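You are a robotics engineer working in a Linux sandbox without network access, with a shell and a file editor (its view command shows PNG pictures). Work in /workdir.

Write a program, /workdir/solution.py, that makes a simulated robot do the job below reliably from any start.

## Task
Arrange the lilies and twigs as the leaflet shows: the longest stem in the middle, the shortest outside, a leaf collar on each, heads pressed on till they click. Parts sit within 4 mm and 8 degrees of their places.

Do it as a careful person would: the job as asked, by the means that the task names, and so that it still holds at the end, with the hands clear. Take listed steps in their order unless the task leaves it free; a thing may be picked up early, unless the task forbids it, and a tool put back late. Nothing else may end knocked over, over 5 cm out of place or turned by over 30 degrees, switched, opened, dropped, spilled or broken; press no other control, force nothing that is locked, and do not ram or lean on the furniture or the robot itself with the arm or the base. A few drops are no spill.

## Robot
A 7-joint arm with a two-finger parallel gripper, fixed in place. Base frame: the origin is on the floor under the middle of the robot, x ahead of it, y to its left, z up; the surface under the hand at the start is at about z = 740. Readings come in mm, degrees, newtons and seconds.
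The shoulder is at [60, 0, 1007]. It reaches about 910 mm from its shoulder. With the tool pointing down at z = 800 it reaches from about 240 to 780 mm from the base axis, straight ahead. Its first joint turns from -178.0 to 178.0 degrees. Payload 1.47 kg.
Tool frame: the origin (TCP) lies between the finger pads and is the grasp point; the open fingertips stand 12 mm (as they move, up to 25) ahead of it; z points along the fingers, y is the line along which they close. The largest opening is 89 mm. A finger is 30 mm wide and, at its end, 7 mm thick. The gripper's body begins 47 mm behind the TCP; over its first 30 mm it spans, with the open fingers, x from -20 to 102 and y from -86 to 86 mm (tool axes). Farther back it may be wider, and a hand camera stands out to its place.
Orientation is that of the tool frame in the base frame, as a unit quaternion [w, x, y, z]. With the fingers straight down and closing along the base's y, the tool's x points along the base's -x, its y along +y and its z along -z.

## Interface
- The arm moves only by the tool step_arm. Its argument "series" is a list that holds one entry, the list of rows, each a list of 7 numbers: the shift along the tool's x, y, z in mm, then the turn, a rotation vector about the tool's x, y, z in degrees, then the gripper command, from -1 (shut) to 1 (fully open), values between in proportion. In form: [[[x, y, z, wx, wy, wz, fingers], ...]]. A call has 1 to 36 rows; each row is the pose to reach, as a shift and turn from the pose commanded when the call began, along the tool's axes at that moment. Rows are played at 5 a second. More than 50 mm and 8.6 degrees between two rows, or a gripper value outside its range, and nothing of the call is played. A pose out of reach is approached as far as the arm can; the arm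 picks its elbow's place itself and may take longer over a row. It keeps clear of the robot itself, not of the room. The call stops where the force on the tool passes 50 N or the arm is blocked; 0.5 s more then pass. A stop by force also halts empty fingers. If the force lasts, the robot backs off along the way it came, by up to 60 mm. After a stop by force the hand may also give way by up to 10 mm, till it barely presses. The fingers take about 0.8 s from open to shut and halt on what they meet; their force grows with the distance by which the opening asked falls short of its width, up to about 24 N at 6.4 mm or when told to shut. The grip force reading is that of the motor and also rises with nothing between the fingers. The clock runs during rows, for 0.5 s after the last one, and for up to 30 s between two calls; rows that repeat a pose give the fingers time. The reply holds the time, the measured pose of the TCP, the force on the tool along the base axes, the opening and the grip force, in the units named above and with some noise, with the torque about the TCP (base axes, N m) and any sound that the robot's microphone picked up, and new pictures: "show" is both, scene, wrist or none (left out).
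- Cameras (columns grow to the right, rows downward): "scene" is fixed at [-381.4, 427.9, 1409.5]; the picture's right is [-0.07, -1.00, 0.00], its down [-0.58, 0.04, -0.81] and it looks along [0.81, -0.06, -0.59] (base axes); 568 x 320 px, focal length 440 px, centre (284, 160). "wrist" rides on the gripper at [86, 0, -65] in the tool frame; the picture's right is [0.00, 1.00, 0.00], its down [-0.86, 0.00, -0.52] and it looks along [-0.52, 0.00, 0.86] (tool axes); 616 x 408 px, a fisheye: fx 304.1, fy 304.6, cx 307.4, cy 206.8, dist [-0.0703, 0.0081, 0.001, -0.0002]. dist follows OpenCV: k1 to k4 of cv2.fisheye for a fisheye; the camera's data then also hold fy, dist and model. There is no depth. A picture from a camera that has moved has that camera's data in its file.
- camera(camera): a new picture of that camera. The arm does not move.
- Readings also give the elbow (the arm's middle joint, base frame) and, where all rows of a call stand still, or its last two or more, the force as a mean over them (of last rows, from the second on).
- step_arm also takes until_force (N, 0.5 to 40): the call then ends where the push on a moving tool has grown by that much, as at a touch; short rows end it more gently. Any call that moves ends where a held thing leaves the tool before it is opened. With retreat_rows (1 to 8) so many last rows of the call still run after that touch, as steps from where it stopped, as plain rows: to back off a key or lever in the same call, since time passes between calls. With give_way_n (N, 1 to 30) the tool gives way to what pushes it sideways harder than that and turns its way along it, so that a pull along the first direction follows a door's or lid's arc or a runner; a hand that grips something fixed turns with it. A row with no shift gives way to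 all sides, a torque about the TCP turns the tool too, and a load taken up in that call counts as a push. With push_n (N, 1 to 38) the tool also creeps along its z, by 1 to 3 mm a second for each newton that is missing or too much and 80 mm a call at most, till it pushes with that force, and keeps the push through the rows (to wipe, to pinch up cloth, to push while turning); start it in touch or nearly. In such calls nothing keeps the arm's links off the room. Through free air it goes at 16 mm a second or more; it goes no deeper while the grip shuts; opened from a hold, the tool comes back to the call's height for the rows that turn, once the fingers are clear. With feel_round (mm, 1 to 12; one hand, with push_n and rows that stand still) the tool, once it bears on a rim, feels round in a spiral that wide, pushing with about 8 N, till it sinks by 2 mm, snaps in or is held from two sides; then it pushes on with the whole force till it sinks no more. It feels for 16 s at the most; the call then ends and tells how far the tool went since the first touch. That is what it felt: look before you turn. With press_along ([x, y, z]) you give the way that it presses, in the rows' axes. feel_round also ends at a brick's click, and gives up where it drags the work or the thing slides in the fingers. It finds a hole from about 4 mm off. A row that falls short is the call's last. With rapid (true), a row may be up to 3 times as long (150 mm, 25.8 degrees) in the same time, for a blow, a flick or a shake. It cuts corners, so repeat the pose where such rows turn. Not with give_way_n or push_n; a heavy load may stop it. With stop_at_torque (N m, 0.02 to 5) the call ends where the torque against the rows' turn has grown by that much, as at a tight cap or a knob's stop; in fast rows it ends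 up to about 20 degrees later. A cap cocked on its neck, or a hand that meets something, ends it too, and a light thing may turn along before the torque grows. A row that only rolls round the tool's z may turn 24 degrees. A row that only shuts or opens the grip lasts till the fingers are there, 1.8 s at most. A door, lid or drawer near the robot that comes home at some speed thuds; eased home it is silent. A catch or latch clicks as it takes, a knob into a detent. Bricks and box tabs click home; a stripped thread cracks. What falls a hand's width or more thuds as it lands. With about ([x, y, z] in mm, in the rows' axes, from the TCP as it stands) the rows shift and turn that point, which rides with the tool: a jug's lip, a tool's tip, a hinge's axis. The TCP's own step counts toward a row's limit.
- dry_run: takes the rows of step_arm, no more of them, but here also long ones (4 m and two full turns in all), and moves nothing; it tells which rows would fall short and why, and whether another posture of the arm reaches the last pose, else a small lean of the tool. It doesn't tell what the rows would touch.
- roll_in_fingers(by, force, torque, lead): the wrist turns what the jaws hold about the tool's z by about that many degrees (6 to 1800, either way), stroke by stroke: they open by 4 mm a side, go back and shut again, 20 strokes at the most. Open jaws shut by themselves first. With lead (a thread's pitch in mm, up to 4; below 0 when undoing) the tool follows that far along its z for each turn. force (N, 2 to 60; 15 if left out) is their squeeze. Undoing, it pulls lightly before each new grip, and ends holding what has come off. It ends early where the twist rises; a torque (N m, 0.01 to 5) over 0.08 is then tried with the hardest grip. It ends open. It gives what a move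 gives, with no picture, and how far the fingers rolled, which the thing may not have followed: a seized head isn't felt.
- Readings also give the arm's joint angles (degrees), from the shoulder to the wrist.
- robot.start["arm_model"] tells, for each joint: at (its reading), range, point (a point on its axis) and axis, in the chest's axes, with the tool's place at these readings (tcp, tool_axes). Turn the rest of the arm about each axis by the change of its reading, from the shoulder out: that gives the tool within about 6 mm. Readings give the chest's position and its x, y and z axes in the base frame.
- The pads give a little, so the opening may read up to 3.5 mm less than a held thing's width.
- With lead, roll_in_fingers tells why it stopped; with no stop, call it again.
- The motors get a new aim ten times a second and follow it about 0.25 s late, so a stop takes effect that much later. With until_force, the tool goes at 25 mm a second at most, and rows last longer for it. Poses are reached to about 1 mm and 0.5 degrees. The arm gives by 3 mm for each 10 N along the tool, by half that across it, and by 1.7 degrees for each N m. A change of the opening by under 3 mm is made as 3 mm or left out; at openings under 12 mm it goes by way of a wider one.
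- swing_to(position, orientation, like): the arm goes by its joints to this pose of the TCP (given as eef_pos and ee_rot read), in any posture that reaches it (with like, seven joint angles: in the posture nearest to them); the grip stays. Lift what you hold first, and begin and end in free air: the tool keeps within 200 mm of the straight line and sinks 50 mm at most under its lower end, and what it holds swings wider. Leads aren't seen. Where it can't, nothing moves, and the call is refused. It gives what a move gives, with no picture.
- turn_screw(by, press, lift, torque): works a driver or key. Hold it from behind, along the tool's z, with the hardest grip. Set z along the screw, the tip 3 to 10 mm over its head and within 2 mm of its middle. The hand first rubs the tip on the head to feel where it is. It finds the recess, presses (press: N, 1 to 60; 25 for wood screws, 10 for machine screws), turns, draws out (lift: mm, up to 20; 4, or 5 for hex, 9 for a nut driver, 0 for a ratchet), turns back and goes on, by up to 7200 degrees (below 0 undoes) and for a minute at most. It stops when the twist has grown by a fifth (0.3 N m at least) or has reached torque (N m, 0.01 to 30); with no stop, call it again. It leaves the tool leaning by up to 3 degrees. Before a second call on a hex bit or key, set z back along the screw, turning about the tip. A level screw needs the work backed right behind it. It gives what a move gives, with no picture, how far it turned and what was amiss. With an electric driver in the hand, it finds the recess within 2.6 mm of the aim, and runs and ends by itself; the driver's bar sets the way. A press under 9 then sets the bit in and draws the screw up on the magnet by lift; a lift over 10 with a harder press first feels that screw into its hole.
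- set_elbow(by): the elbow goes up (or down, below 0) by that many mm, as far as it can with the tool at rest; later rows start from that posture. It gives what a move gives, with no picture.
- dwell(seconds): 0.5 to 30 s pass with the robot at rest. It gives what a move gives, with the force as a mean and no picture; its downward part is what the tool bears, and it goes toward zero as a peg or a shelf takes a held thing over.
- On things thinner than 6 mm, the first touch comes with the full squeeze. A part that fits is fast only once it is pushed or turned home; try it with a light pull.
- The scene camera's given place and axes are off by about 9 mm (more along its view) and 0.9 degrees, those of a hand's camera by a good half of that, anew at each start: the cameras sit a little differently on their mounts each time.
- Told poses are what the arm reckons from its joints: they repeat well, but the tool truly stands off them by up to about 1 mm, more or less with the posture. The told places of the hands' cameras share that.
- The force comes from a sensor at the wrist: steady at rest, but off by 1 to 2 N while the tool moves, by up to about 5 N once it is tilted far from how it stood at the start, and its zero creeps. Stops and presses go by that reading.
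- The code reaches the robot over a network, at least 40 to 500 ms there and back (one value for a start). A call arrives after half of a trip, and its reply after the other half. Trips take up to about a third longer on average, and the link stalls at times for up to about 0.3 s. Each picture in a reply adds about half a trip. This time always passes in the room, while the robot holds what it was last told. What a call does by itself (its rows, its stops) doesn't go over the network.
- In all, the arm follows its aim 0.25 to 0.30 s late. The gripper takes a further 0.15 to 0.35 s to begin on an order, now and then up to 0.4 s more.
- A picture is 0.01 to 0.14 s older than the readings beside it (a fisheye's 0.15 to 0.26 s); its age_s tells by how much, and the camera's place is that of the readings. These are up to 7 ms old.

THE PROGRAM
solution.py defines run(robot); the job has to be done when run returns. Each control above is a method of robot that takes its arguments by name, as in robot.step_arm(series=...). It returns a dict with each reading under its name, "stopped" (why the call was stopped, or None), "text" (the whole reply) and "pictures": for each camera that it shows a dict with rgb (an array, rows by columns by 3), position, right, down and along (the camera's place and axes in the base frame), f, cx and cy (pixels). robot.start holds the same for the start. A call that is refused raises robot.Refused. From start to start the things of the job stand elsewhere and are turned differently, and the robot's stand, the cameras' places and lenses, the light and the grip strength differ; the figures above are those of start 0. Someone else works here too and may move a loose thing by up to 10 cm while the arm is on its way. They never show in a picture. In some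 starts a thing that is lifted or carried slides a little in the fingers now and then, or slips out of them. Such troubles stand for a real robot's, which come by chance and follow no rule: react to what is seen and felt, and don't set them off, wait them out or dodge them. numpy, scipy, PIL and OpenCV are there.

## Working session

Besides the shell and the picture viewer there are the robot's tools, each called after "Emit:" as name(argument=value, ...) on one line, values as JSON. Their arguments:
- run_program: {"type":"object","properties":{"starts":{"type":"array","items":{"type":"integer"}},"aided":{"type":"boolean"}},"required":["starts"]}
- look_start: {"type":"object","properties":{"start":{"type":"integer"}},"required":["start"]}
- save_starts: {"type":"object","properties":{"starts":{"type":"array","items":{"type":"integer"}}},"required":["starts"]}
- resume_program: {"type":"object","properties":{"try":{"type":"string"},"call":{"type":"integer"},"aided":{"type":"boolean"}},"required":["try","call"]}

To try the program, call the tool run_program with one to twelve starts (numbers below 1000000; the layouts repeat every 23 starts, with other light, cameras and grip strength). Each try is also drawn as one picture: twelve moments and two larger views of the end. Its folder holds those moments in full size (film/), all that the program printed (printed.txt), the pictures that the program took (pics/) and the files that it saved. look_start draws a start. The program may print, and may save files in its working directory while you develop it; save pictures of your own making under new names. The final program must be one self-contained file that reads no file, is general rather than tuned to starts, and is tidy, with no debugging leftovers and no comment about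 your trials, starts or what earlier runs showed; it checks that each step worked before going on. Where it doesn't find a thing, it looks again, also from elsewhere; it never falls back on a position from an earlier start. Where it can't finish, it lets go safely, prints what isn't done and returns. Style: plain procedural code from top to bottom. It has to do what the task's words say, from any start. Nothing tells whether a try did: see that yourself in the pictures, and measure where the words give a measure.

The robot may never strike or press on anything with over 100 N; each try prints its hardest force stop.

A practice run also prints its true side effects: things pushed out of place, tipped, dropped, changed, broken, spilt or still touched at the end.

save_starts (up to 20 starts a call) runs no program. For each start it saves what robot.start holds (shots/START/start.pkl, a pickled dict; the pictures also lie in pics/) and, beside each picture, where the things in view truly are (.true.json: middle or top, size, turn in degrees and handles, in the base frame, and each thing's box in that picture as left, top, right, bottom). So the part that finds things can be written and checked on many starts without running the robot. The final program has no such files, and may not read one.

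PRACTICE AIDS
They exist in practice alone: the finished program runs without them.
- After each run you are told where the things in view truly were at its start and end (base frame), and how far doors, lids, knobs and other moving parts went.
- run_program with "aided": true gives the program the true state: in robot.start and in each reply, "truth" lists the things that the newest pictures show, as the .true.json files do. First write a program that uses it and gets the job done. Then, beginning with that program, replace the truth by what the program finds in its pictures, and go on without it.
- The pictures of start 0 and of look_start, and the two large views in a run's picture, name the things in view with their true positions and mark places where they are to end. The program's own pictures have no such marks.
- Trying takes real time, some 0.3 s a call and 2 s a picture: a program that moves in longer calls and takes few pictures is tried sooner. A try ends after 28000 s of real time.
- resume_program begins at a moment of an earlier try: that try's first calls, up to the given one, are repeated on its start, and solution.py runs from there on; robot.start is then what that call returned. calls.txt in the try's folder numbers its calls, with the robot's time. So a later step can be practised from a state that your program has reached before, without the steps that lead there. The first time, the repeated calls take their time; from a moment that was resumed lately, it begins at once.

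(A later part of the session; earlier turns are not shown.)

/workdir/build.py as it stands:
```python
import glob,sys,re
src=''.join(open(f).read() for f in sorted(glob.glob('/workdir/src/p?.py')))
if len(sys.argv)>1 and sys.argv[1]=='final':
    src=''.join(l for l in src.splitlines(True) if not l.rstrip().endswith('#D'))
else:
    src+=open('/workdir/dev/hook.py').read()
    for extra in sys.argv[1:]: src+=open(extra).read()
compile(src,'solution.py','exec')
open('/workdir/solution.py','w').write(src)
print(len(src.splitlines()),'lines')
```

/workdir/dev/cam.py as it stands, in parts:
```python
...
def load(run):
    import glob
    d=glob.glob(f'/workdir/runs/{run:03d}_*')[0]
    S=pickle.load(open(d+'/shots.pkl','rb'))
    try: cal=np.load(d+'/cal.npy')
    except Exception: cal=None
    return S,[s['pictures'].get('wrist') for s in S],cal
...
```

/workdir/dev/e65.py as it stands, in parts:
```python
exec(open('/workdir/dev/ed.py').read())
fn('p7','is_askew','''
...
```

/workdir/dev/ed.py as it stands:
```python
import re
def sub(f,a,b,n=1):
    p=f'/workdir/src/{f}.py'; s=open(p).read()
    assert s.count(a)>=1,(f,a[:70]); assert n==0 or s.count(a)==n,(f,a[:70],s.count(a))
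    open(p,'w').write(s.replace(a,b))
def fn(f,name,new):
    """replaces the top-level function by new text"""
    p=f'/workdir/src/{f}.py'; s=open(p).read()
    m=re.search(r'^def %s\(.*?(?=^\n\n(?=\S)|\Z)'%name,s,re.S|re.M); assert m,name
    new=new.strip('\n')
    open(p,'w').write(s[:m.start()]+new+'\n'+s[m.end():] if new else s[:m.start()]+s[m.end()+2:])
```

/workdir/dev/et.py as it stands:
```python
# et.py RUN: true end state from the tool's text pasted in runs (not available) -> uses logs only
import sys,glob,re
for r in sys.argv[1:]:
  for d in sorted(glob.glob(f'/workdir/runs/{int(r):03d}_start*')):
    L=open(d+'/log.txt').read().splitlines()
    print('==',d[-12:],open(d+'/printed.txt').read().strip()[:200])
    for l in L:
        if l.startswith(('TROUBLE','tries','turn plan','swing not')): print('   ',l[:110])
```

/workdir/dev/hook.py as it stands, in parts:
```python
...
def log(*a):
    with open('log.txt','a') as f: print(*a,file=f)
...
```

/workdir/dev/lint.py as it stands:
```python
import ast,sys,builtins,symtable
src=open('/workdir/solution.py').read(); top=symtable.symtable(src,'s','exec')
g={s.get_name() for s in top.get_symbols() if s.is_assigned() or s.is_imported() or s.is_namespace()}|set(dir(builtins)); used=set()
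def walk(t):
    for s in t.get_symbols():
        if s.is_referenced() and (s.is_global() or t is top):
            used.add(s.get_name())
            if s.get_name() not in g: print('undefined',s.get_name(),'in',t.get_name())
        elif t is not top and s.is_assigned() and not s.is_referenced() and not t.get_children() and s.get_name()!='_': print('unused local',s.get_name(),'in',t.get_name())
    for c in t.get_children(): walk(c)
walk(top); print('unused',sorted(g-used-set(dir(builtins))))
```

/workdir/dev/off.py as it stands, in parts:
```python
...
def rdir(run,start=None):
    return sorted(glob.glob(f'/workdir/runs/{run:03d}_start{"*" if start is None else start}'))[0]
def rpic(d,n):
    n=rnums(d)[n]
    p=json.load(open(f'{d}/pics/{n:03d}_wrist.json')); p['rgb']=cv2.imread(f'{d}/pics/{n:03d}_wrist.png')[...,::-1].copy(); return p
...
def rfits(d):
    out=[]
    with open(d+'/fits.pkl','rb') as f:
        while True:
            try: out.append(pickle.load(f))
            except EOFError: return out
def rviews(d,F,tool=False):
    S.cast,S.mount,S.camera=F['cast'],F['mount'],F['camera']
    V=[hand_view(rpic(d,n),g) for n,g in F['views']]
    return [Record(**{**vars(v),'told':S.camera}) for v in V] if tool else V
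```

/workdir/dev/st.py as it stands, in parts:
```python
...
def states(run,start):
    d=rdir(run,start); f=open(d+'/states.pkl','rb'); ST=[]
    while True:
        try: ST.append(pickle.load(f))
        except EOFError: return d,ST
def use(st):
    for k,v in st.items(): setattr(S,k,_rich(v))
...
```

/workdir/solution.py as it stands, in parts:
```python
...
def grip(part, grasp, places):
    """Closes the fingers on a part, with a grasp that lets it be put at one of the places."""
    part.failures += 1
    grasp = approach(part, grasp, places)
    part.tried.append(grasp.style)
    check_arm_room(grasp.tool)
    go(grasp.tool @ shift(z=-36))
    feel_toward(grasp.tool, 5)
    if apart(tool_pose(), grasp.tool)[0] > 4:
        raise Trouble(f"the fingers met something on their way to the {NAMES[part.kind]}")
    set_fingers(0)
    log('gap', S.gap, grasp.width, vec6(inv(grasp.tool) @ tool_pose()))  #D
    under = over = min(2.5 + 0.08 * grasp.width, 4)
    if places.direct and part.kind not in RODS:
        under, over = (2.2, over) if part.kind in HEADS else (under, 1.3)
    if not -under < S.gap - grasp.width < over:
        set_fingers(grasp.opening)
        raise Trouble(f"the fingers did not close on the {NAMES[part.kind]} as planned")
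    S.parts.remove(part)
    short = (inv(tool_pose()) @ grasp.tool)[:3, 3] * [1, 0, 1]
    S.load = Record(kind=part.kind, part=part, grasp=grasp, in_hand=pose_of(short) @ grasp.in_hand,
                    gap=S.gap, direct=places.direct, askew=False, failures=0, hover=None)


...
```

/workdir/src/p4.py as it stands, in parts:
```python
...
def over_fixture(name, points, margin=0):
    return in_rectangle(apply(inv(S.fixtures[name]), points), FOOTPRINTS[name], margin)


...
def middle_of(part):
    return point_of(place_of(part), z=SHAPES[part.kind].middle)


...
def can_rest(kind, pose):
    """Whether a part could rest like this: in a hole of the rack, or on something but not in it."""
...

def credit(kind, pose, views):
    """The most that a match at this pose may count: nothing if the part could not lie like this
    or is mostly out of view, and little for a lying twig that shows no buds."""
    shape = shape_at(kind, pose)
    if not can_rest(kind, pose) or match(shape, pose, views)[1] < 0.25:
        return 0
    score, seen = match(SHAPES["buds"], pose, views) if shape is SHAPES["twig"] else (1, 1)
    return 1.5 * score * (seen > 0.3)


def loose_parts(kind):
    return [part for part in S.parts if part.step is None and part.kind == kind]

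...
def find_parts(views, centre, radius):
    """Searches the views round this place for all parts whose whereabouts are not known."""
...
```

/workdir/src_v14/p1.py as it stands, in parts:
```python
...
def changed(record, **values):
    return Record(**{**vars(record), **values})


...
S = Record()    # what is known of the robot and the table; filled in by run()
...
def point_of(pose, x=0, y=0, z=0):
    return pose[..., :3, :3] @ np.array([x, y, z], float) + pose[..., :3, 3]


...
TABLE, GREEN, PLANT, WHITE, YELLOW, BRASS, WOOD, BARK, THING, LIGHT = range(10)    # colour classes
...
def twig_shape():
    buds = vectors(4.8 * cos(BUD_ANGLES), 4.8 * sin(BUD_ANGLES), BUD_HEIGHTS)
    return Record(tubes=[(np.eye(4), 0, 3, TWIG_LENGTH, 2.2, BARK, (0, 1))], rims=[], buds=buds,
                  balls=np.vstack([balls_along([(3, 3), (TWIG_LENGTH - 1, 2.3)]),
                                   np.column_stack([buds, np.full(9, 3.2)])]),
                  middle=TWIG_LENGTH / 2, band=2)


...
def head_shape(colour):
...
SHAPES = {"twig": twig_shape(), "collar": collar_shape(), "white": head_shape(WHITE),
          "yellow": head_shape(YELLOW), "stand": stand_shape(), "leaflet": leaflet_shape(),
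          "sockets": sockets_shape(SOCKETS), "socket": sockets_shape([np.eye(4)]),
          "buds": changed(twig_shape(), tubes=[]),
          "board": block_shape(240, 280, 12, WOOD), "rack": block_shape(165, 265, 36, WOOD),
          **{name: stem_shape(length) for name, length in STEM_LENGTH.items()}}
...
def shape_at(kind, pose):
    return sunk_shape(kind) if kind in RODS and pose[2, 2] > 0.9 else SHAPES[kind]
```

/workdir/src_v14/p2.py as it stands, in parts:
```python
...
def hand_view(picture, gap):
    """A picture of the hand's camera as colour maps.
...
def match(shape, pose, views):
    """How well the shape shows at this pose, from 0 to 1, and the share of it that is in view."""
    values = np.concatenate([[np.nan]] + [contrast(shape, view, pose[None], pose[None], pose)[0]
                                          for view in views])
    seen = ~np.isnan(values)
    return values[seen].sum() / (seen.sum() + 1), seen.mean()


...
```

```bash
cd /workdir; python dev/et.py 47 | cut -c1-300; grep -v -E "fit (stand|foot)|socket|^hub" runs/047_start236/log.txt | head -40 | cut -c1-170; sed -n 1,30p runs/047_start236/replies.txt | cut -c1-190
```

```text
== 047_start236 All twigs, stems, collars and heads are in place.
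    TROUBLE the white head slid in the fingers 
    TROUBLE the white head slipped out of the fingers 
    TROUBLE the yellow head has been moved 
    tries [0, 0, 0, 0, 0, 0, 0, 0, 0, 0, 0, 0, 0, 0, 0, 3, 2, 1, 1, 1]
=== step 15 [('white', 4, 0)] call 455 t 1269 real 446
plan white [643.1  29.3 767.2] n 2 (array([ 61.5,  56. , -45. ,   0. ,   0. ]), '25+9', array([  7.5,  11.4,   1.3, 130.9, -51.5,  21.9,  89.2]))
plan white [180.4 561.8 794.3] n 1 (array([ 61.5,  56. , -55. ,   0. ,   0. ]), '22+10', array([ 78.5,   5.7,   0.2, 132.3,  -4.6,  23.6,  10.4]))
  fit part white #460 p1 d [ 2.1  1.6  0.6  0.3  0.1 -2.8] score 0.83 
plan white [182.3 560.2 793.4] n 1 (array([ 61.5,  56. , -55. ,   0. ,   0. ]), '27+10', array([ 77.8,   5.3,   0. , 133.3,   1.7,  22.3,   5.5]))
  fit part white #463 p2 d [-0.   0.1  0.  -0.3 -0.2 -0.9] score 0.82 
plan white [182.5 560.2 793.6] n 1 (array([ 61.5,  56. , -55. ,   0. ,   0. ]), '23+10', array([ 77.5,   5.4,   0.1, 133. ,   4. ,  22.8,   3.5]))
gap 56.1 56 [-0.8 -0.3 -0.4  0.  -0.3 -0. ]
  call 467 stopped in row 7: the held thing left the tool; the commanded pose is now the measured one []
TROUBLE the white head slid in the fingers 
=== step 15 [('white', 4, 0)] call 468 t 1301 real 460
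  call 469 stopped in row 2: the held thing left the tool; the commanded pose is now the measured one []
TROUBLE the white head slipped out of the fingers 
=== step 15 [('white', 4, 0)] call 470 t 1304 real 461
  found white lying [170.2 536.8 794. ] 0.81 [-0.1 -0.9  0.3]
plan white [643.1  29.3 767.2] n 2 (array([ 61.5,  56. , -45. ,   0. ,   0. ]), '25+9', array([  7.5,  11.4,   1.3, 130.9, -51.5,  21.9,  89.2]))
plan white [173.5 551.8 792.8] n 1 (array([ 61.5,  56. , -55. ,   0. ,   0. ]), '23+10', array([ 77.1,   4.3,  -0.1, 134. ,  10.1,  24.1, -11.4]))
  fit part white #478 p6 d [-0.6  0.4  0.4  0.6  0.4  1.2] score 0.82 
plan white [173.4 551.5 793.2] n 1 (array([ 61.5,  56. , -55. ,   0. ,   0. ]), '24+10', array([ 77.6,   3.8,  -0.1, 135. ,   7.3,  22.6,  -8.9]))
  fit part white #481 p7 d [-0.4  0.4  0.2 -0.2  0.1 -1.3] score 0.80 
plan white [173.7 551.4 793.8] n 1 (array([ 61.5,  56. , -55. ,   0. ,   0. ]), '25+10', array([ 77.2,   3.8,  -0.2, 134.8,  10.7,  23.1, -11.9]))
gap 56.1 56 [-0.1 -0.   0.2  0.3 -0.   0. ]
  fit load white #491 p9 d [-0.  -0.4 -0.6 -0.6  0.2 -0.1] score 0.51 0.50 
  fit placed4 short #491 p9 d [ 0.4 -1.3  0.   0.1  1.1  0. ] score 0.88 0.15 
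  fit load white #494 p11 d [ 0.2 -0.   0.1  0.   0.1  0. ] score 0.59 0.56 
  fit placed4 short #494 p11 d [-0.4 -0.4 -0.   0.1  0.8  0. ] score 0.84 0.24 
engage [-0.9  0. ] False height 2.2 of 12.5 [0.1, -0.1, 1.9]
  call 497 None ['heard: snap']
press True True height 0.5 [1.2, -2.1, 15.7]
  fit placed4 white #502 p13 d [ 0.2  0.4  1.   0.1 -0.  -0. ] score 0.41 0.77 0.99 0.11 
=== step 16 [('yellow', 1, 0)] call 502 t 1381 real 516
plan yellow [666.8 291.8 765.8] n 1 (array([ 61.5,  56. , -65. ,   0. ,   0. ]), '50+15', array([ 21.7,  32.7,   1. ,  92.9,   7.1,  47.1, -26. ]))
plan yellow [794.  -44.2 752. ] n 2 (array([ 61.5,  56. , -45. ,   0. ,   0. ]), '22+10', array([ -9. ,  33.5,   4. , 104.9,  32.5,  15.3, -54.7]))
gone yellow [794.  -44.2 752. ]
  found yellow lying [ 697.  -102.2  758. ] 0.80 [-0.8 -0.3  0.5]
TROUBLE the yellow head has been moved 
=== step 16 [('yellow', 1, 0)] call 507 t 1396 real 524
plan yellow [666.8 291.8 765.8] n 1 (array([ 61.5,  56. , -65. ,   0. ,   0. ]), '50+15', array([ 21.7,  32.7,   1. ,  92.9,   7.1,  47.1, -26. ]))
plan yellow [715.2 -90.5 764.4] n 2 (array([ 61.5,  56. , -45. ,   0. ,   0. ]), '18+10', array([-13. ,  28.3,   1.4, 100. ,   9.9,  41.4, -38.6]))
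  fit part yellow #511 p17 d [ 1.4 -0.8 -2.5  7.2 14.6  0.1] score 0.78 
455 1268.6 [132.4, 526.0, 869.8] [-0.1, -0.2, 0.3] 62.0 0.1 [  51.   23.   46.  115.  -57.   61. -134.] None []
456 1271.4 [132.9, 525.9, 869.6] [-0.2, -0.2, 0.4] 24.8 0.2 [  51.   23.   46.  115.  -57.   61. -134.] None []
457 1276.6 [124.4, 497.8, 844.0] [-0.2, -0.5, 0.8] 24.8 0.0 [ 49.  17.  40. 124. -36.  44. -52.] None []
458 1280.9 [164.1, 507.8, 880.6] [-0.3, -0.4, 0.2] 24.8 0.1 [ 46.   7.  32. 132. -12.  24.  16.] None []
459 1282.4 [193.0, 498.7, 880.9] [-0.4, -0.4, 0.5] 24.8 0.1 [ 44.   6.  32. 133.  -9.  24.  10.] None []
460 1284.4 [133.7, 518.1, 881.1] [-0.2, -0.1, 0.4] 24.8 0.1 [ 49.   8.  33. 131. -16.  25.  22.] None []
461 1286.1 [168.2, 504.8, 879.6] [-0.4, -0.1, 0.2] 24.8 0.0 [ 44.   6.  33. 133.  -7.  23.  12.] None []
462 1288.3 [168.3, 504.9, 879.8] [-0.4, 0.2, 0.5] 68.3 0.1 [ 44.   6.  33. 133.  -7.  23.  12.] None []
463 1289.6 [169.7, 514.1, 852.6] [-0.3, -0.3, 0.4] 68.3 0.1 [ 47.  12.  30. 132. -15.  19.  18.] None []
464 1291.2 [171.7, 516.2, 848.6] [-0.3, -0.4, 0.9] 68.3 0.0 [ 46.  13.  31. 132. -13.  18.  16.] None []
465 1294.6 [172.1, 526.8, 813.5] [-0.1, -0.2, 0.6] 68.3 0.1 [ 51.  20.  25. 129. -20.  15.  22.] None []
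466 1296.7 [172.2, 526.8, 814.0] [-0.2, 0.1, 0.7] 56.1 27.6 [ 51.  20.  25. 129. -20.  15.  22.] None []
467 1298.7 [171.7, 527.3, 848.2] [-0.3, -0.2, 0.2] 44.9 0.0 [ 47.  15.  30. 129. -15.  20.  18.] stopped in row 7: the held thing left the tool; the commanded pose is now the measured one []
468 1300.8 [172.1, 527.2, 849.5] [-0.2, 0.0, 2.8] 28.1 28.2 [ 47.  15.  30. 129. -15.  20.  17.] None []
469 1301.9 [171.6, 525.9, 853.6] [-0.9, -1.2, 4.6] 0.0 22.3 [ 46.  14.  31. 129. -14.  21.  16.] stopped in row 2: the held thing left the tool; the commanded pose is now the measured one []
470 1304.0 [171.2, 525.8, 853.5] [-0.9, -0.5, 3.8] 0.0 22.3 [ 46.  14.  31. 129. -14.  20.  17.] None []
471 1306.7 [169.9, 511.3, 894.9] [-0.3, -0.1, 0.6] 0.0 22.7 [ 42.   6.  35. 131.  -4.  26.   9.] None []
472 1308.5 [171.2, 530.4, 994.3] [-0.2, -0.1, 0.4] 0.0 22.7 [ 43.  -1.  36. 120.  -3.  41.   9.] None []
473 1310.2 [234.6, 509.5, 994.3] [-0.2, 0.0, 0.6] 0.0 22.4 [ 39.  -2.  32. 121.   1.  40.  -2.] None []
474 1312.6 [109.2, 550.1, 994.5] [-0.1, -0.2, 0.5] 0.0 22.5 [ 47.   2.  40. 117. -10.  42.  20.] None []
475 1316.6 [108.7, 550.0, 994.6] [0.0, -0.2, 0.5] 24.8 0.1 [ 47.   2.  40. 117.  -9.  42.  20.] None []
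476 1318.3 [169.1, 496.2, 879.1] [-0.2, 0.1, 0.5] 24.8 0.0 [ 40.   6.  37. 134.   3.  24.  -7.] None []
477 1319.9 [200.6, 490.5, 878.3] [-0.2, -0.3, 0.5] 24.8 0.1 [ 37.   6.  36. 133.   5.  24. -11.] None []
478 1321.8 [136.8, 501.2, 881.4] [-0.2, -0.1, 0.4] 24.8 0.0 [ 43.   5.  38. 134.   0.  24.   0.] None []
479 1323.6 [167.1, 495.7, 879.5] [-0.2, 0.0, 0.6] 24.8 0.0 [ 40.   5.  37. 135.   1.  22.  -5.] None []
480 1325.8 [167.0, 495.6, 879.6] [-0.1, -0.2, 0.6] 68.3 0.1 [ 40.   5.  37. 135.   1.  22.  -5.] None []
481 1327.1 [167.3, 504.0, 852.9] [0.2, -0.3, 0.6] 68.3 0.1 [ 43.  10.  34. 134.  -7.  18.   2.] None []
482 1328.9 [169.0, 505.6, 848.1] [-0.3, -0.2, 0.4] 68.3 0.0 [ 42.  12.  34. 134.  -6.  18.   1.] None []
483 1332.2 [169.3, 518.3, 813.7] [-0.5, 0.0, 0.6] 68.3 0.0 [ 47.  19.  28. 132. -14.  14.   6.] None []
484 1334.1 [169.0, 517.6, 813.6] [0.0, 0.0, 0.4] 56.1 27.8 [ 47.  19.  29. 132. -13.  14.   6.] None []
```

```bash
cd /workdir; grep -n -E "plan white \[39[45]|TROUBLE|=== step|plan twig|engage" runs/046_start236/log.txt | sed -n '/call 940/,/call 1200/p' | cut -c1-130 | head -70
```

```text
741:=== step 18 [('white', 2, 0)] call 940 t 2655 real 1967
753:plan twig [385.5 500.1 880.4] n 1 (array([165. ,   6.7, -35. ,   3.4,   0. ]), '55+8', array([44.4, 33.1, -0. , 64.2, 24.8, 89
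769:plan twig [386.6 499.4 881.3] n 1 (array([165. ,   6.7, -35. ,   3.4,   0. ]), '67+8', array([45.3, 24.7, -0. , 77.2, 24.4, 79
784:plan twig [386.6 499.5 881. ] n 1 (array([165. ,   6.7, -35. ,   3.4,   0. ]), '56+8', array([45.3, 24.6,  0. , 77.4, 24.5, 79
790:engage [-1.4 -0.6] True height 0.2 of 30.0 [-1.0, -0.5, 3.4]
791:plan white [395.  461.6 794.7] n 0 None
792:plan twig [443.8 449.6 881.4] n 2 (array([182. ,   6.7, -12. ,  -0. ,   0. ]), '59+2', array([  11.6,   38.8,   67. ,   70.3, 
794:plan twig [443.5 450.2 882.2] n 1 (array([182. ,   6.7, -12. ,  -0. ,   0. ]), '53+5', array([  54.8,   26.9,    0.6,   67.5, 
796:plan twig [443.5 450.2 881.7] n 1 (array([182. ,   6.7, -12. ,  -0. ,   0. ]), '27+5', array([  54.9,   27.4,    0.6,   66.8, 
802:engage [-1.4 -0.6] False height 31.9 of 30.0 [-0.8, 0.7, 1.3]
803:engage [-3.  -0.6] False height 31.3 of 30.0 [-1.3, 0.9, 1.0]
804:engage [ 0.2 -0.6] False height 31.9 of 30.0 [-0.8, 0.7, 1.0]
805:engage [-2.2  0.8] True height -0.1 of 30.0 [-1.0, 0.1, 3.9]
806:plan white [395.  461.6 794.7] n 0 None
807:plan twig [504.2 395.9 881.5] n 1 (array([182. ,   6.7,  12. ,   0. ,   0. ]), '21+2', array([42.6, 26.4,  0.2, 68. , -2.6, 84
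825:plan twig [504.8 396.3 877.7] n 1 (array([182. ,   6.7,  12. ,   0. ,   0. ]), '30+2', array([43. , 26.4,  0.2, 68.6, -3.5, 83
843:plan twig [504.5 396.3 877.4] n 1 (array([182. ,   6.7,  12. ,   0. ,   0. ]), '28+2', array([43.6, 27.2,  0.3, 67.4, -4.6, 85
849:engage [-1.7  0. ] False height 28.7 of 30.0 [-1.0, 1.0, 1.3]
850:engage [-3.3  0. ] False height 28.8 of 30.0 [-1.0, 0.4, 1.2]
851:engage [-0.1  0. ] False height 28.8 of 30.0 [-0.8, 0.6, 1.6]
852:engage [-2.5  1.4] False height 28.6 of 30.0 [-0.8, 0.6, 1.4]
853:engage [-2.5 -1.4] False height 28.8 of 30.0 [-0.6, 0.7, 1.5]
854:engage [-0.9  1.4] False height 28.7 of 30.0 [-0.8, 0.8, 1.6]
855:engage [-0.9 -1.4] False height 27.7 of 30.0 [-0.8, 0.3, 0.5]
856:TROUBLE the twig does not go in 
857:=== step 0 [('twig', 5, 0)] call 1054 t 3048 real 2296
862:engage [-1.7  0. ] False height 29.5 of 30.0 [-1.0, 0.5, 1.0]
863:engage [-3.3  0. ] False height 29.5 of 30.0 [-0.7, 1.0, 1.2]
864:engage [-0.1  0. ] True height -2.3 of 30.0 [-0.5, 0.4, 0.8]
865:=== step 0 [('twig', 5, 0)] call 1074 t 3092 real 2326
866:plan white [395.  461.6 794.7] n 0 None
867:plan twig [324.4 590.6 850.9] n 3 (array([182. ,   6.7,  12. ,   0. ,   0. ]), '63+3', array([ 60.1,  25.5,   0.2,  76.9,  12.
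868:plan twig [206.5 615.9 850.7] n 1 (array([182. ,   6.7, -24. ,  -0. ,   0. ]), '35+7', array([ 87.7,  32.1,   0.3,  67.4, -22.
869:plan twig [ 86.5 548.4 848.4] n 1 (array([182. ,   6.7, -12. ,  -0. ,   0. ]), '20+6', array([85.1, 29.7, -0.4, 66.7,  3.8, 94
871:plan twig [ 85.8 548.9 850.7] n 1 (array([182. ,   6.7, -12. ,  -0. ,   0. ]), '27+6', array([85.5, 32.4, -0.3, 62. ,  3.2, 98
873:plan twig [ 86.1 549.  850.7] n 1 (array([182. ,   6.7, -12. ,  -0. ,   0. ]), '28+6', array([86.4, 32.5, -0.2, 61.8,  1.5, 98
881:engage [-1.  0.] True height -1.2 of 27.5 [-1.3, 0.9, 2.4]
884:=== step 1 [('twig', 6, 0)] call 1097 t 3153 real 2369
885:plan white [395.  461.6 794.7] n 0 None
886:plan twig [324.4 590.6 850.9] n 1 (array([182. ,   6.7,   0. ,   0. ,   0. ]), '51+10', array([ 64.9,  37.9,  -0.1,  54.5,   1
887:plan twig [206.5 615.9 850.7] n 1 (array([182. ,   6.7, -24. ,  -0. ,   0. ]), '35+9', array([ 87.7,  32.1,   0.3,  67.4, -22.
889:plan twig [208.6 617.  850.7] n 1 (array([182. ,   6.7, -24. ,  -0. ,   0. ]), '67+7', array([62.9, 32. ,  0.5, 68.7, 25.7, 81
891:plan twig [205.9 617.  850.7] n 1 (array([182. ,   6.7, -24. ,  -0. ,   0. ]), '65+7', array([ 87.2,  33.4,   0.4,  65.2, -21.
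893:plan twig [208.6 616.8 850.7] n 1 (array([182. ,   6.7, -24. ,  -0. ,   0. ]), '39+7', array([ 87.2,  32.6,   0.3,  66.6, -22.
895:plan twig [209.  616.9 850.8] n 1 (array([182. ,   6.7, -24. ,  -0. ,   0. ]), '39+7', array([ 87.6,  31.3,   0.2,  69. , -23.
903:engage [-1.  0.] True height -0.4 of 27.5 [-1.0, 0.9, 3.4]
906:=== step 2 [('twig', 7, 0)] call 1133 t 3269 real 2435
907:plan white [395.  461.6 794.7] n 0 None
908:plan twig [324.4 590.6 850.9] n 1 (array([182. ,   6.7,   0. ,   0. ,   0. ]), '51+16', array([ 64.9,  37.9,  -0.1,  54.5,   1
910:plan twig [321.9 591.7 850.7] n 1 (array([182. ,   6.7,   0. ,   0. ,   0. ]), '71+11', array([ 66.1,  40.6,  -0. ,  50. ,   0
912:plan twig [321.9 591.8 850.8] n 1 (array([182. ,   6.7,   0. ,   0. ,   0. ]), '64+11', array([ 66. ,  39.9,  -0. ,  51.2,   0
914:plan twig [322.  591.7 850.8] n 1 (array([182. ,   6.7,   0. ,   0. ,   0. ]), '53+11', array([ 66.2,  40.3,  -0. ,  50.5,  -0
924:engage [-1.  0.] True height -0.1 of 27.5 [-1.5, 0.5, 3.4]
927:=== step 18 [('white', 2, 0)] call 1165 t 3355 real 2492
928:plan white [395.  461.6 794.7] n 0 None
929:plan white [395.  461.6 794.7] n 0 None
930:plan white [395.  461.6 794.7] n 0 None
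933:plan twig [388.  499.5 880.5] n 1 (array([182. ,   6.7, -24. ,  -0. ,   0. ]), '35+6', array([ 50.9,  28. ,  -0.6,  67. ,  13.
950:plan twig [386.7 500.3 880.8] n 1 (array([182. ,   6.7, -24. ,  -0. ,   0. ]), '42+6', array([ 50.4,  31.3,  -0.8,  61.6,  14.
952:plan twig [386.6 500.2 880.9] n 1 (array([182. ,   6.7, -24. ,  -0. ,   0. ]), '36+6', array([ 50. ,  30.9,  -0.1,  62.3,  14.
958:engage [-1.  0.] False height 2.0 of 30.0 [-1.0, 0.1, 1.5]
959:plan white [395.2 461.3 792. ] n 0 None
960:plan twig [444.5 449.8 881.4] n 1 (array([182. ,   6.7, -35. ,   3.4,   0. ]), '45+8', array([ 36.8,  16.1,   0.3,  88.7,  27.
962:plan twig [443.5 449.9 881.4] n 1 (array([182. ,   6.7, -35. ,   3.4,   0. ]), '51+8', array([ 37.7,  13.9,   0.3,  91.8,  26.
964:plan twig [443.2 450.7 881.5] n 1 (array([182. ,   6.7, -35. ,   3.4,   0. ]), '72+8', array([ 43.8,   3.1,  -0.2, 107.9,  19.
966:plan twig [443.3 450.7 881.4] n 1 (array([182. ,   6.7, -35. ,   3.4,   0. ]), '46+8', array([ 43.7,   3.2,  -0.2, 107.9,  19.
972:engage [-1.  0.] False height 31.5 of 30.0 [-1.1, 0.3, 1.4]
973:engage [-2.6  0. ] False height 30.9 of 30.0 [-1.0, -0.1, 0.6]
974:engage [0.6 0. ] False height 31.5 of 30.0 [-0.9, 0.1, 0.9]
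975:engage [-1.8  1.4] False height 31.5 of 30.0 [-1.1, 0.0, 1.1]
```

```bash
cd /workdir; grep -n '"buds"' src/*.py | cut -c1-160; grep -n "def buds_shape\|def bud" -A10 src/p1.py | head -20; sed -n '/^SHAPES/,/^$/p' src/p1.py; head -12 dev/t43.py | cut -c1-160; grep -n -B6 "did not close" runs/046_start246/log.txt | grep -E "plan white|gap|TROUBLE|fit part" | cut -c1-130 | head -36
```

```text
src/p1.py:277:          "buds": changed(twig_shape(), tubes=[]),
src/p2.py:213:    if hasattr(shape, "buds"):
src/p4.py:280:    score, seen = match(SHAPES["buds"], pose, views) if shape is SHAPES["twig"] else (1, 1)
SHAPES = {"twig": twig_shape(), "collar": collar_shape(), "white": head_shape(WHITE),
          "yellow": head_shape(YELLOW), "stand": stand_shape(), "leaflet": leaflet_shape(),
          "sockets": sockets_shape(SOCKETS), "socket": sockets_shape([np.eye(4)]),
          "buds": changed(twig_shape(), tubes=[]),
          "board": block_shape(240, 280, 12, WOOD), "rack": block_shape(165, 265, 36, WOOD),
          **{name: stem_shape(length) for name, length in STEM_LENGTH.items()}}

exec(open('/workdir/dev/off.py').read())
def _rich(x):
    if isinstance(x,tuple) and len(x)==2 and isinstance(x[0],str) and x[0]=='Record': return Record(**{k:_rich(v) for k,v in x[1].items()})
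    if isinstance(x,list): return [_rich(v) for v in x]
    return x
for d in sum([sorted(glob.glob('/workdir/runs/0'+a+'*')) for a in sys.argv[1:]],[]):
    st=pickle.load(open(d+'/states.pkl','rb'))
    for k,v in st.items(): setattr(S,k,_rich(v))
    old=S.parts; S.parts=[]; S.holes=np.zeros((0,4,4)); t=time.time()
    V=[hand_view(rpic(d,k),88.8) for k in range(st['pics']+1)]
    find_parts(V,np.array([450,0,0]),950)
    bad=[(p.kind,middle_of(p)) for p in S.parts if not any(o.kind==p.kind and norm(middle_of(o)-middle_of(p))<3 for o in old)]
293-plan white [ 583.6 -113.5  751.8] n 2 (array([ 61.5,  56. , -45. ,   0. ,   1. ]), '27+8', array([ -30.9,   29.8,   -1.4,  102
294-  fit part white #411 p152 d [  0.3   1.4   0.3   0.9   0.8 -48.7] score 0.61 
295-plan white [ 584.2 -114.2  751.7] n 1 (array([ 61.5,  56. , -45. ,   0. ,   0. ]), '40+8', array([ -31.6,   22.6,    0.3,  114
296-  fit part white #414 p153 d [ 0.1  0.   0.1 -0.   0.2 -0.5] score 0.60 
297-plan white [ 584.1 -114.3  751.5] n 1 (array([ 61.5,  56. , -45. ,   0. ,   0. ]), '26+8', array([ -31.8,   22.9,    0.3,  114
298-gap 49.6 56 [ 0.7  0.   0.6  0.1  0.1 -0.1]
299:TROUBLE the fingers did not close on the white head as planned 
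375-plan white [ 582.4 -113.7  752. ] n 10 (array([ 61.5,  56. , -90. ,   0. ,   0. ]), '52+85', array([ -9.6,  23.3,  -0.4, 107.8
376-  fit part white #552 p190 d [-0.1  0.3  0.   0.9  0.2 -0.2] score 0.49 
378-plan white [ 582.4 -113.6  752.2] n 7 (array([ 61.5,  56. , -90. ,   0. ,   0. ]), '43+85', array([ -9.2,  23.8,  -0.4, 107.1,
379-gap 51.7 56 [-0.7  0.1  0.5  0.2 -0.3  0.2]
380:TROUBLE the fingers did not close on the white head as planned 
382-plan white [ 582.4 -113.6  752.2] n 14 (array([ 61.5,  56. , -55. ,   0. ,   0. ]), '28+85', array([ -25.6,   19. ,   -0.6,  1
383-  fit part white #561 p192 d [ 0.6 -0.1 -0.8 -0.2 -0.3  8.7] score 0.59 
384-plan white [ 582.4 -112.7  752. ] n 5 (array([ 61.5,  56. , -55. ,   0. ,   0. ]), '40+85', array([ -20.5,   14.3,   -4.3,  12
385-  fit part white #564 p193 d [-0.3 -0.8  0.4 -0.3 -0.  -4.1] score 0.59 
386-plan white [ 582.4 -113.1  752.7] n 4 (array([ 61.5,  56. , -55. ,   0. ,   0. ]), '34+85', array([ -21.8,   16.6,   -4.1,  12
387-gap 48.7 56 [ 0.  -0.5  0.  -0.1  0.3  0.3]
388:TROUBLE the fingers did not close on the white head as planned 
390-plan white [ 582.4 -113.1  752.7] n 26 (array([ 61.5,  56. , -65. ,   0. ,   0. ]), '38+84', array([-21.5,  15.3,   0.8, 122.2
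391-  fit part white #573 p195 d [ 0.1  0.2 -0.2 -0.9  0.6  2.9] score 0.61 
392-plan white [ 582.1 -112.9  752.1] n 7 (array([ 61.5,  56. , -65. ,   0. ,   0. ]), '44+84', array([ -17. ,   13.5,   -3.5,  12
393-  fit part white #576 p196 d [ 0.1  0.2 -0.   0.9  0.  -3.7] score 0.58 
394-plan white [ 582.  -112.7  752.3] n 7 (array([ 61.5,  56. , -65. ,   0. ,   0. ]), '43+84', array([-21.6,  15.6,   0.8, 121.8,
395-gap 48.1 56 [ 0.9 -0.3 -0.4 -0.  -0.  -0.3]
396:TROUBLE the fingers did not close on the white head as planned 
```

```bash
cd /workdir; python - <<'E'
exec(open('/workdir/dev/ed.py').read())
sub('p1','''          "buds": changed(twig_shape(), tubes=[]),
''','''          "buds": changed(twig_shape(), tubes=[]),
          "cup": changed(head_shape(WHITE), tubes=head_shape(WHITE).tubes[:2], rims=[]),
''')
fn('p4','credit','''def credit(kind, pose, views):
    """The most that a match at this pose may count: nothing if the part could not lie like this
    or is mostly out of view, and little for a lying twig that shows no buds or a white head among
    the pebbles that shows no green cup."""
    shape = shape_at(kind, pose)
    if not can_rest(kind, pose) or match(shape, pose, views)[1] < 0.25:
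        return 0
    on_pebbles = kind == "white" and over_fixture("stand", point_of(pose, z=30)[None], 20)[0]
    mark = "buds" if shape is SHAPES["twig"] else "cup" if on_pebbles else None
    score, seen = match(SHAPES[mark], pose, views) if mark else (1, 1)
    return 1.5 * score * (seen > 0.3)
''')
E
grep -n "def head_holds" -A16 src/p6.py | cut -c1-130; python build.py; cat > dev/t53.py <<'E'
exec(open('/workdir/dev/st.py').read())
d,ST=states(46,236); FS=rfits(d)
Fs=[f for f in FS if f['tag'] in('part',) and f['kind']=='white' and f['call']>600]
calls=[int(l.split('call ')[1].split()[0]) for l in open(d+'/log.txt') if l.startswith('=== step')]
for F in Fs[:7]:
    use(ST[max(k for k,c in enumerate(calls) if c<=F['call'])]); S.parts=[p for p in S.parts if p.step is not None]
    n=len(S.parts); V=rviews(d,F); t=time.time()
    find_parts(V,np.array([420,430,780.]),170)
    print(F['call'],[(p.kind,middle_of(p).round().tolist(),round(p.score,2)) for p in S.parts[n:]],round(time.time()-t))
d=rdir(43,228); st=pickle.load(open(d+'/states.pkl','rb')); use(st)
old=S.parts; S.parts=[]; S.holes=np.zeros((0,4,4))
find_parts([hand_view(rpic(d,k),88.8) for k in range(st['pics']+1)],np.array([450,0,0]),950)
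print([(p.kind,middle_of(p).round().tolist(),round(p.score,2)) for p in S.parts if p.kind=='white'],len(S.parts))
print([(p.kind,middle_of(p).round().tolist(),round(p.score,2)) for p in old if p.kind=='white'])
E
timeout 300 python dev/t53.py
```

```text
78:def head_holds():
79-    """Across two opposite petal tips, two pairs of them or any two, by the cup, and by the tube."""
80-    petals, slants = np.arange(0, 360, 60), np.arange(-135, 150, 15)
81-    heading, tilt = combinations(petals, [-25, -35, -45, -55, -65, -75, -90, -105, -120,
82-                                          -12, 0, 20, 40, 60, 75, 90, 105, 120])
83-    top, direct = shift(z=HEAD_HEIGHT), (tilt > -80) & (tilt < -20)
84-    cost = 0.5 * abs(tilt + 45) + direct * np.interp(tilt, [-75, -65, -55], [50, 7, 0])
85-    tips = hold(top, heading + 30, tilt, 0, 12, 56, 68, cost, [[(0, 0)]], direct=direct)
86-    pairs = hold(top, heading, tilt, 0, 6, 49.6, 62, cost + 10, [[(-12, 0)], [(12, 0)]],
87-                 direct=direct)
88-    heading, tilt, swerve = combinations(petals, slants, [0, -15, 15])
89-    rim = hold(top, heading + swerve, tilt, 0, 6, 49.6, 62, 40 + abs(swerve),
90-               [[(-13.7, 0), (13.7, 0)]])
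91-    heading, tilt, x = combinations(np.arange(0, 360, 15), slants, [0, -6, 6])
92-    cup = hold(shift(z=30), heading, tilt, x, 12, 33, 48, 70, [[(0, 7)]])
93-    heading, tilt, x = combinations(np.arange(0, 360, 15), np.arange(-165, 181, 30), [-9, 9])
94-    return [tips, pairs, rim, cup, hold(shift(z=9), heading, tilt, x, 17, 13.6, 25, 90, [[(0, 2)]])]
2926 lines
630 [('white', [396.0, 463.0, 794.0], np.float64(0.69))] 7
724 [('white', [388.0, 483.0, 802.0], np.float64(0.43))] 5
879 [('white', [394.0, 461.0, 792.0], np.float64(0.6))] 7
909 [('white', [399.0, 444.0, 813.0], np.float64(0.76))] 1
919 [('white', [395.0, 462.0, 793.0], np.float64(0.58))] 6
930 [('white', [404.0, 440.0, 828.0], np.float64(0.54))] 4
940 [('white', [395.0, 460.0, 794.0], np.float64(0.62))] 7
[('white', [467.0, 503.0, 754.0], np.float64(0.66)), ('white', [499.0, 318.0, 764.0], np.float64(0.69)), ('white', [325.0, 298.0, 755.0], np.float64(0.7))] 19
[('white', [467.0, 503.0, 754.0], np.float64(0.66)), ('white', [499.0, 318.0, 764.0], np.float64(0.67)), ('white', [325.0, 298.0, 755.0], np.float64(0.68))]
```

```bash
cd /workdir; python - <<'E'
exec(open('/workdir/dev/ed.py').read())
sub('p7','''    if not -under < S.gap - grasp.width < over:
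''','''    by_any_petals = not places.direct and min(grasp.width, S.gap) > 46 and S.gap < 59
    if not (-under < S.gap - grasp.width < over or by_any_petals):
''')
E
python build.py final; python dev/lint.py | grep -v "unused local"; awk 'length>100' solution.py | wc -l; grep -n -E "#D|log\(|open\(|pickle|import " solution.py; python -m py_compile solution.py && echo ok; sed -n 1,34p solution.py; rm -rf src_v15; cp -r src src_v15; cp solution.py final_v15.py
```

```text
2845 lines
unused ['run', 'stem_shape']
0
6:from contextlib import suppress
7:from functools import cache
8:from itertools import product
10:import cv2
11:import numpy as np
12:from numpy.linalg import inv, norm
13:from scipy.optimize import least_squares
14:from scipy.signal import find_peaks
15:from scipy.spatial import cKDTree
16:from scipy.spatial.transform import Rotation
299:    red, green, blue = np.moveaxis(np.log(light), -1, 0)
554:    rank = np.log(20.5) - np.log(np.arange(1, 21))
ok
"""Arranges silk lilies and willow twigs in their stand, in the order of the leaflet.

Lengths are in mm and angles in degrees. A pose is a 4 x 4 matrix, in the base frame unless
said otherwise. A part's origin is the middle of its foot and its z runs along its axis.
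"""
from contextlib import suppress
from functools import cache
from itertools import product

import cv2
import numpy as np
from numpy.linalg import inv, norm
from scipy.optimize import least_squares
from scipy.signal import find_peaks
from scipy.spatial import cKDTree
from scipy.spatial.transform import Rotation


class Record:
    """A bundle of named values."""

    def __init__(self, **values):
        vars(self).update(values)


def changed(record, **values):
    return Record(**{**vars(record), **values})


class Trouble(Exception):
    """A step did not work out and has to be begun again from a fresh look."""


S = Record()    # what is known of the robot and the table; filled in by run()
```

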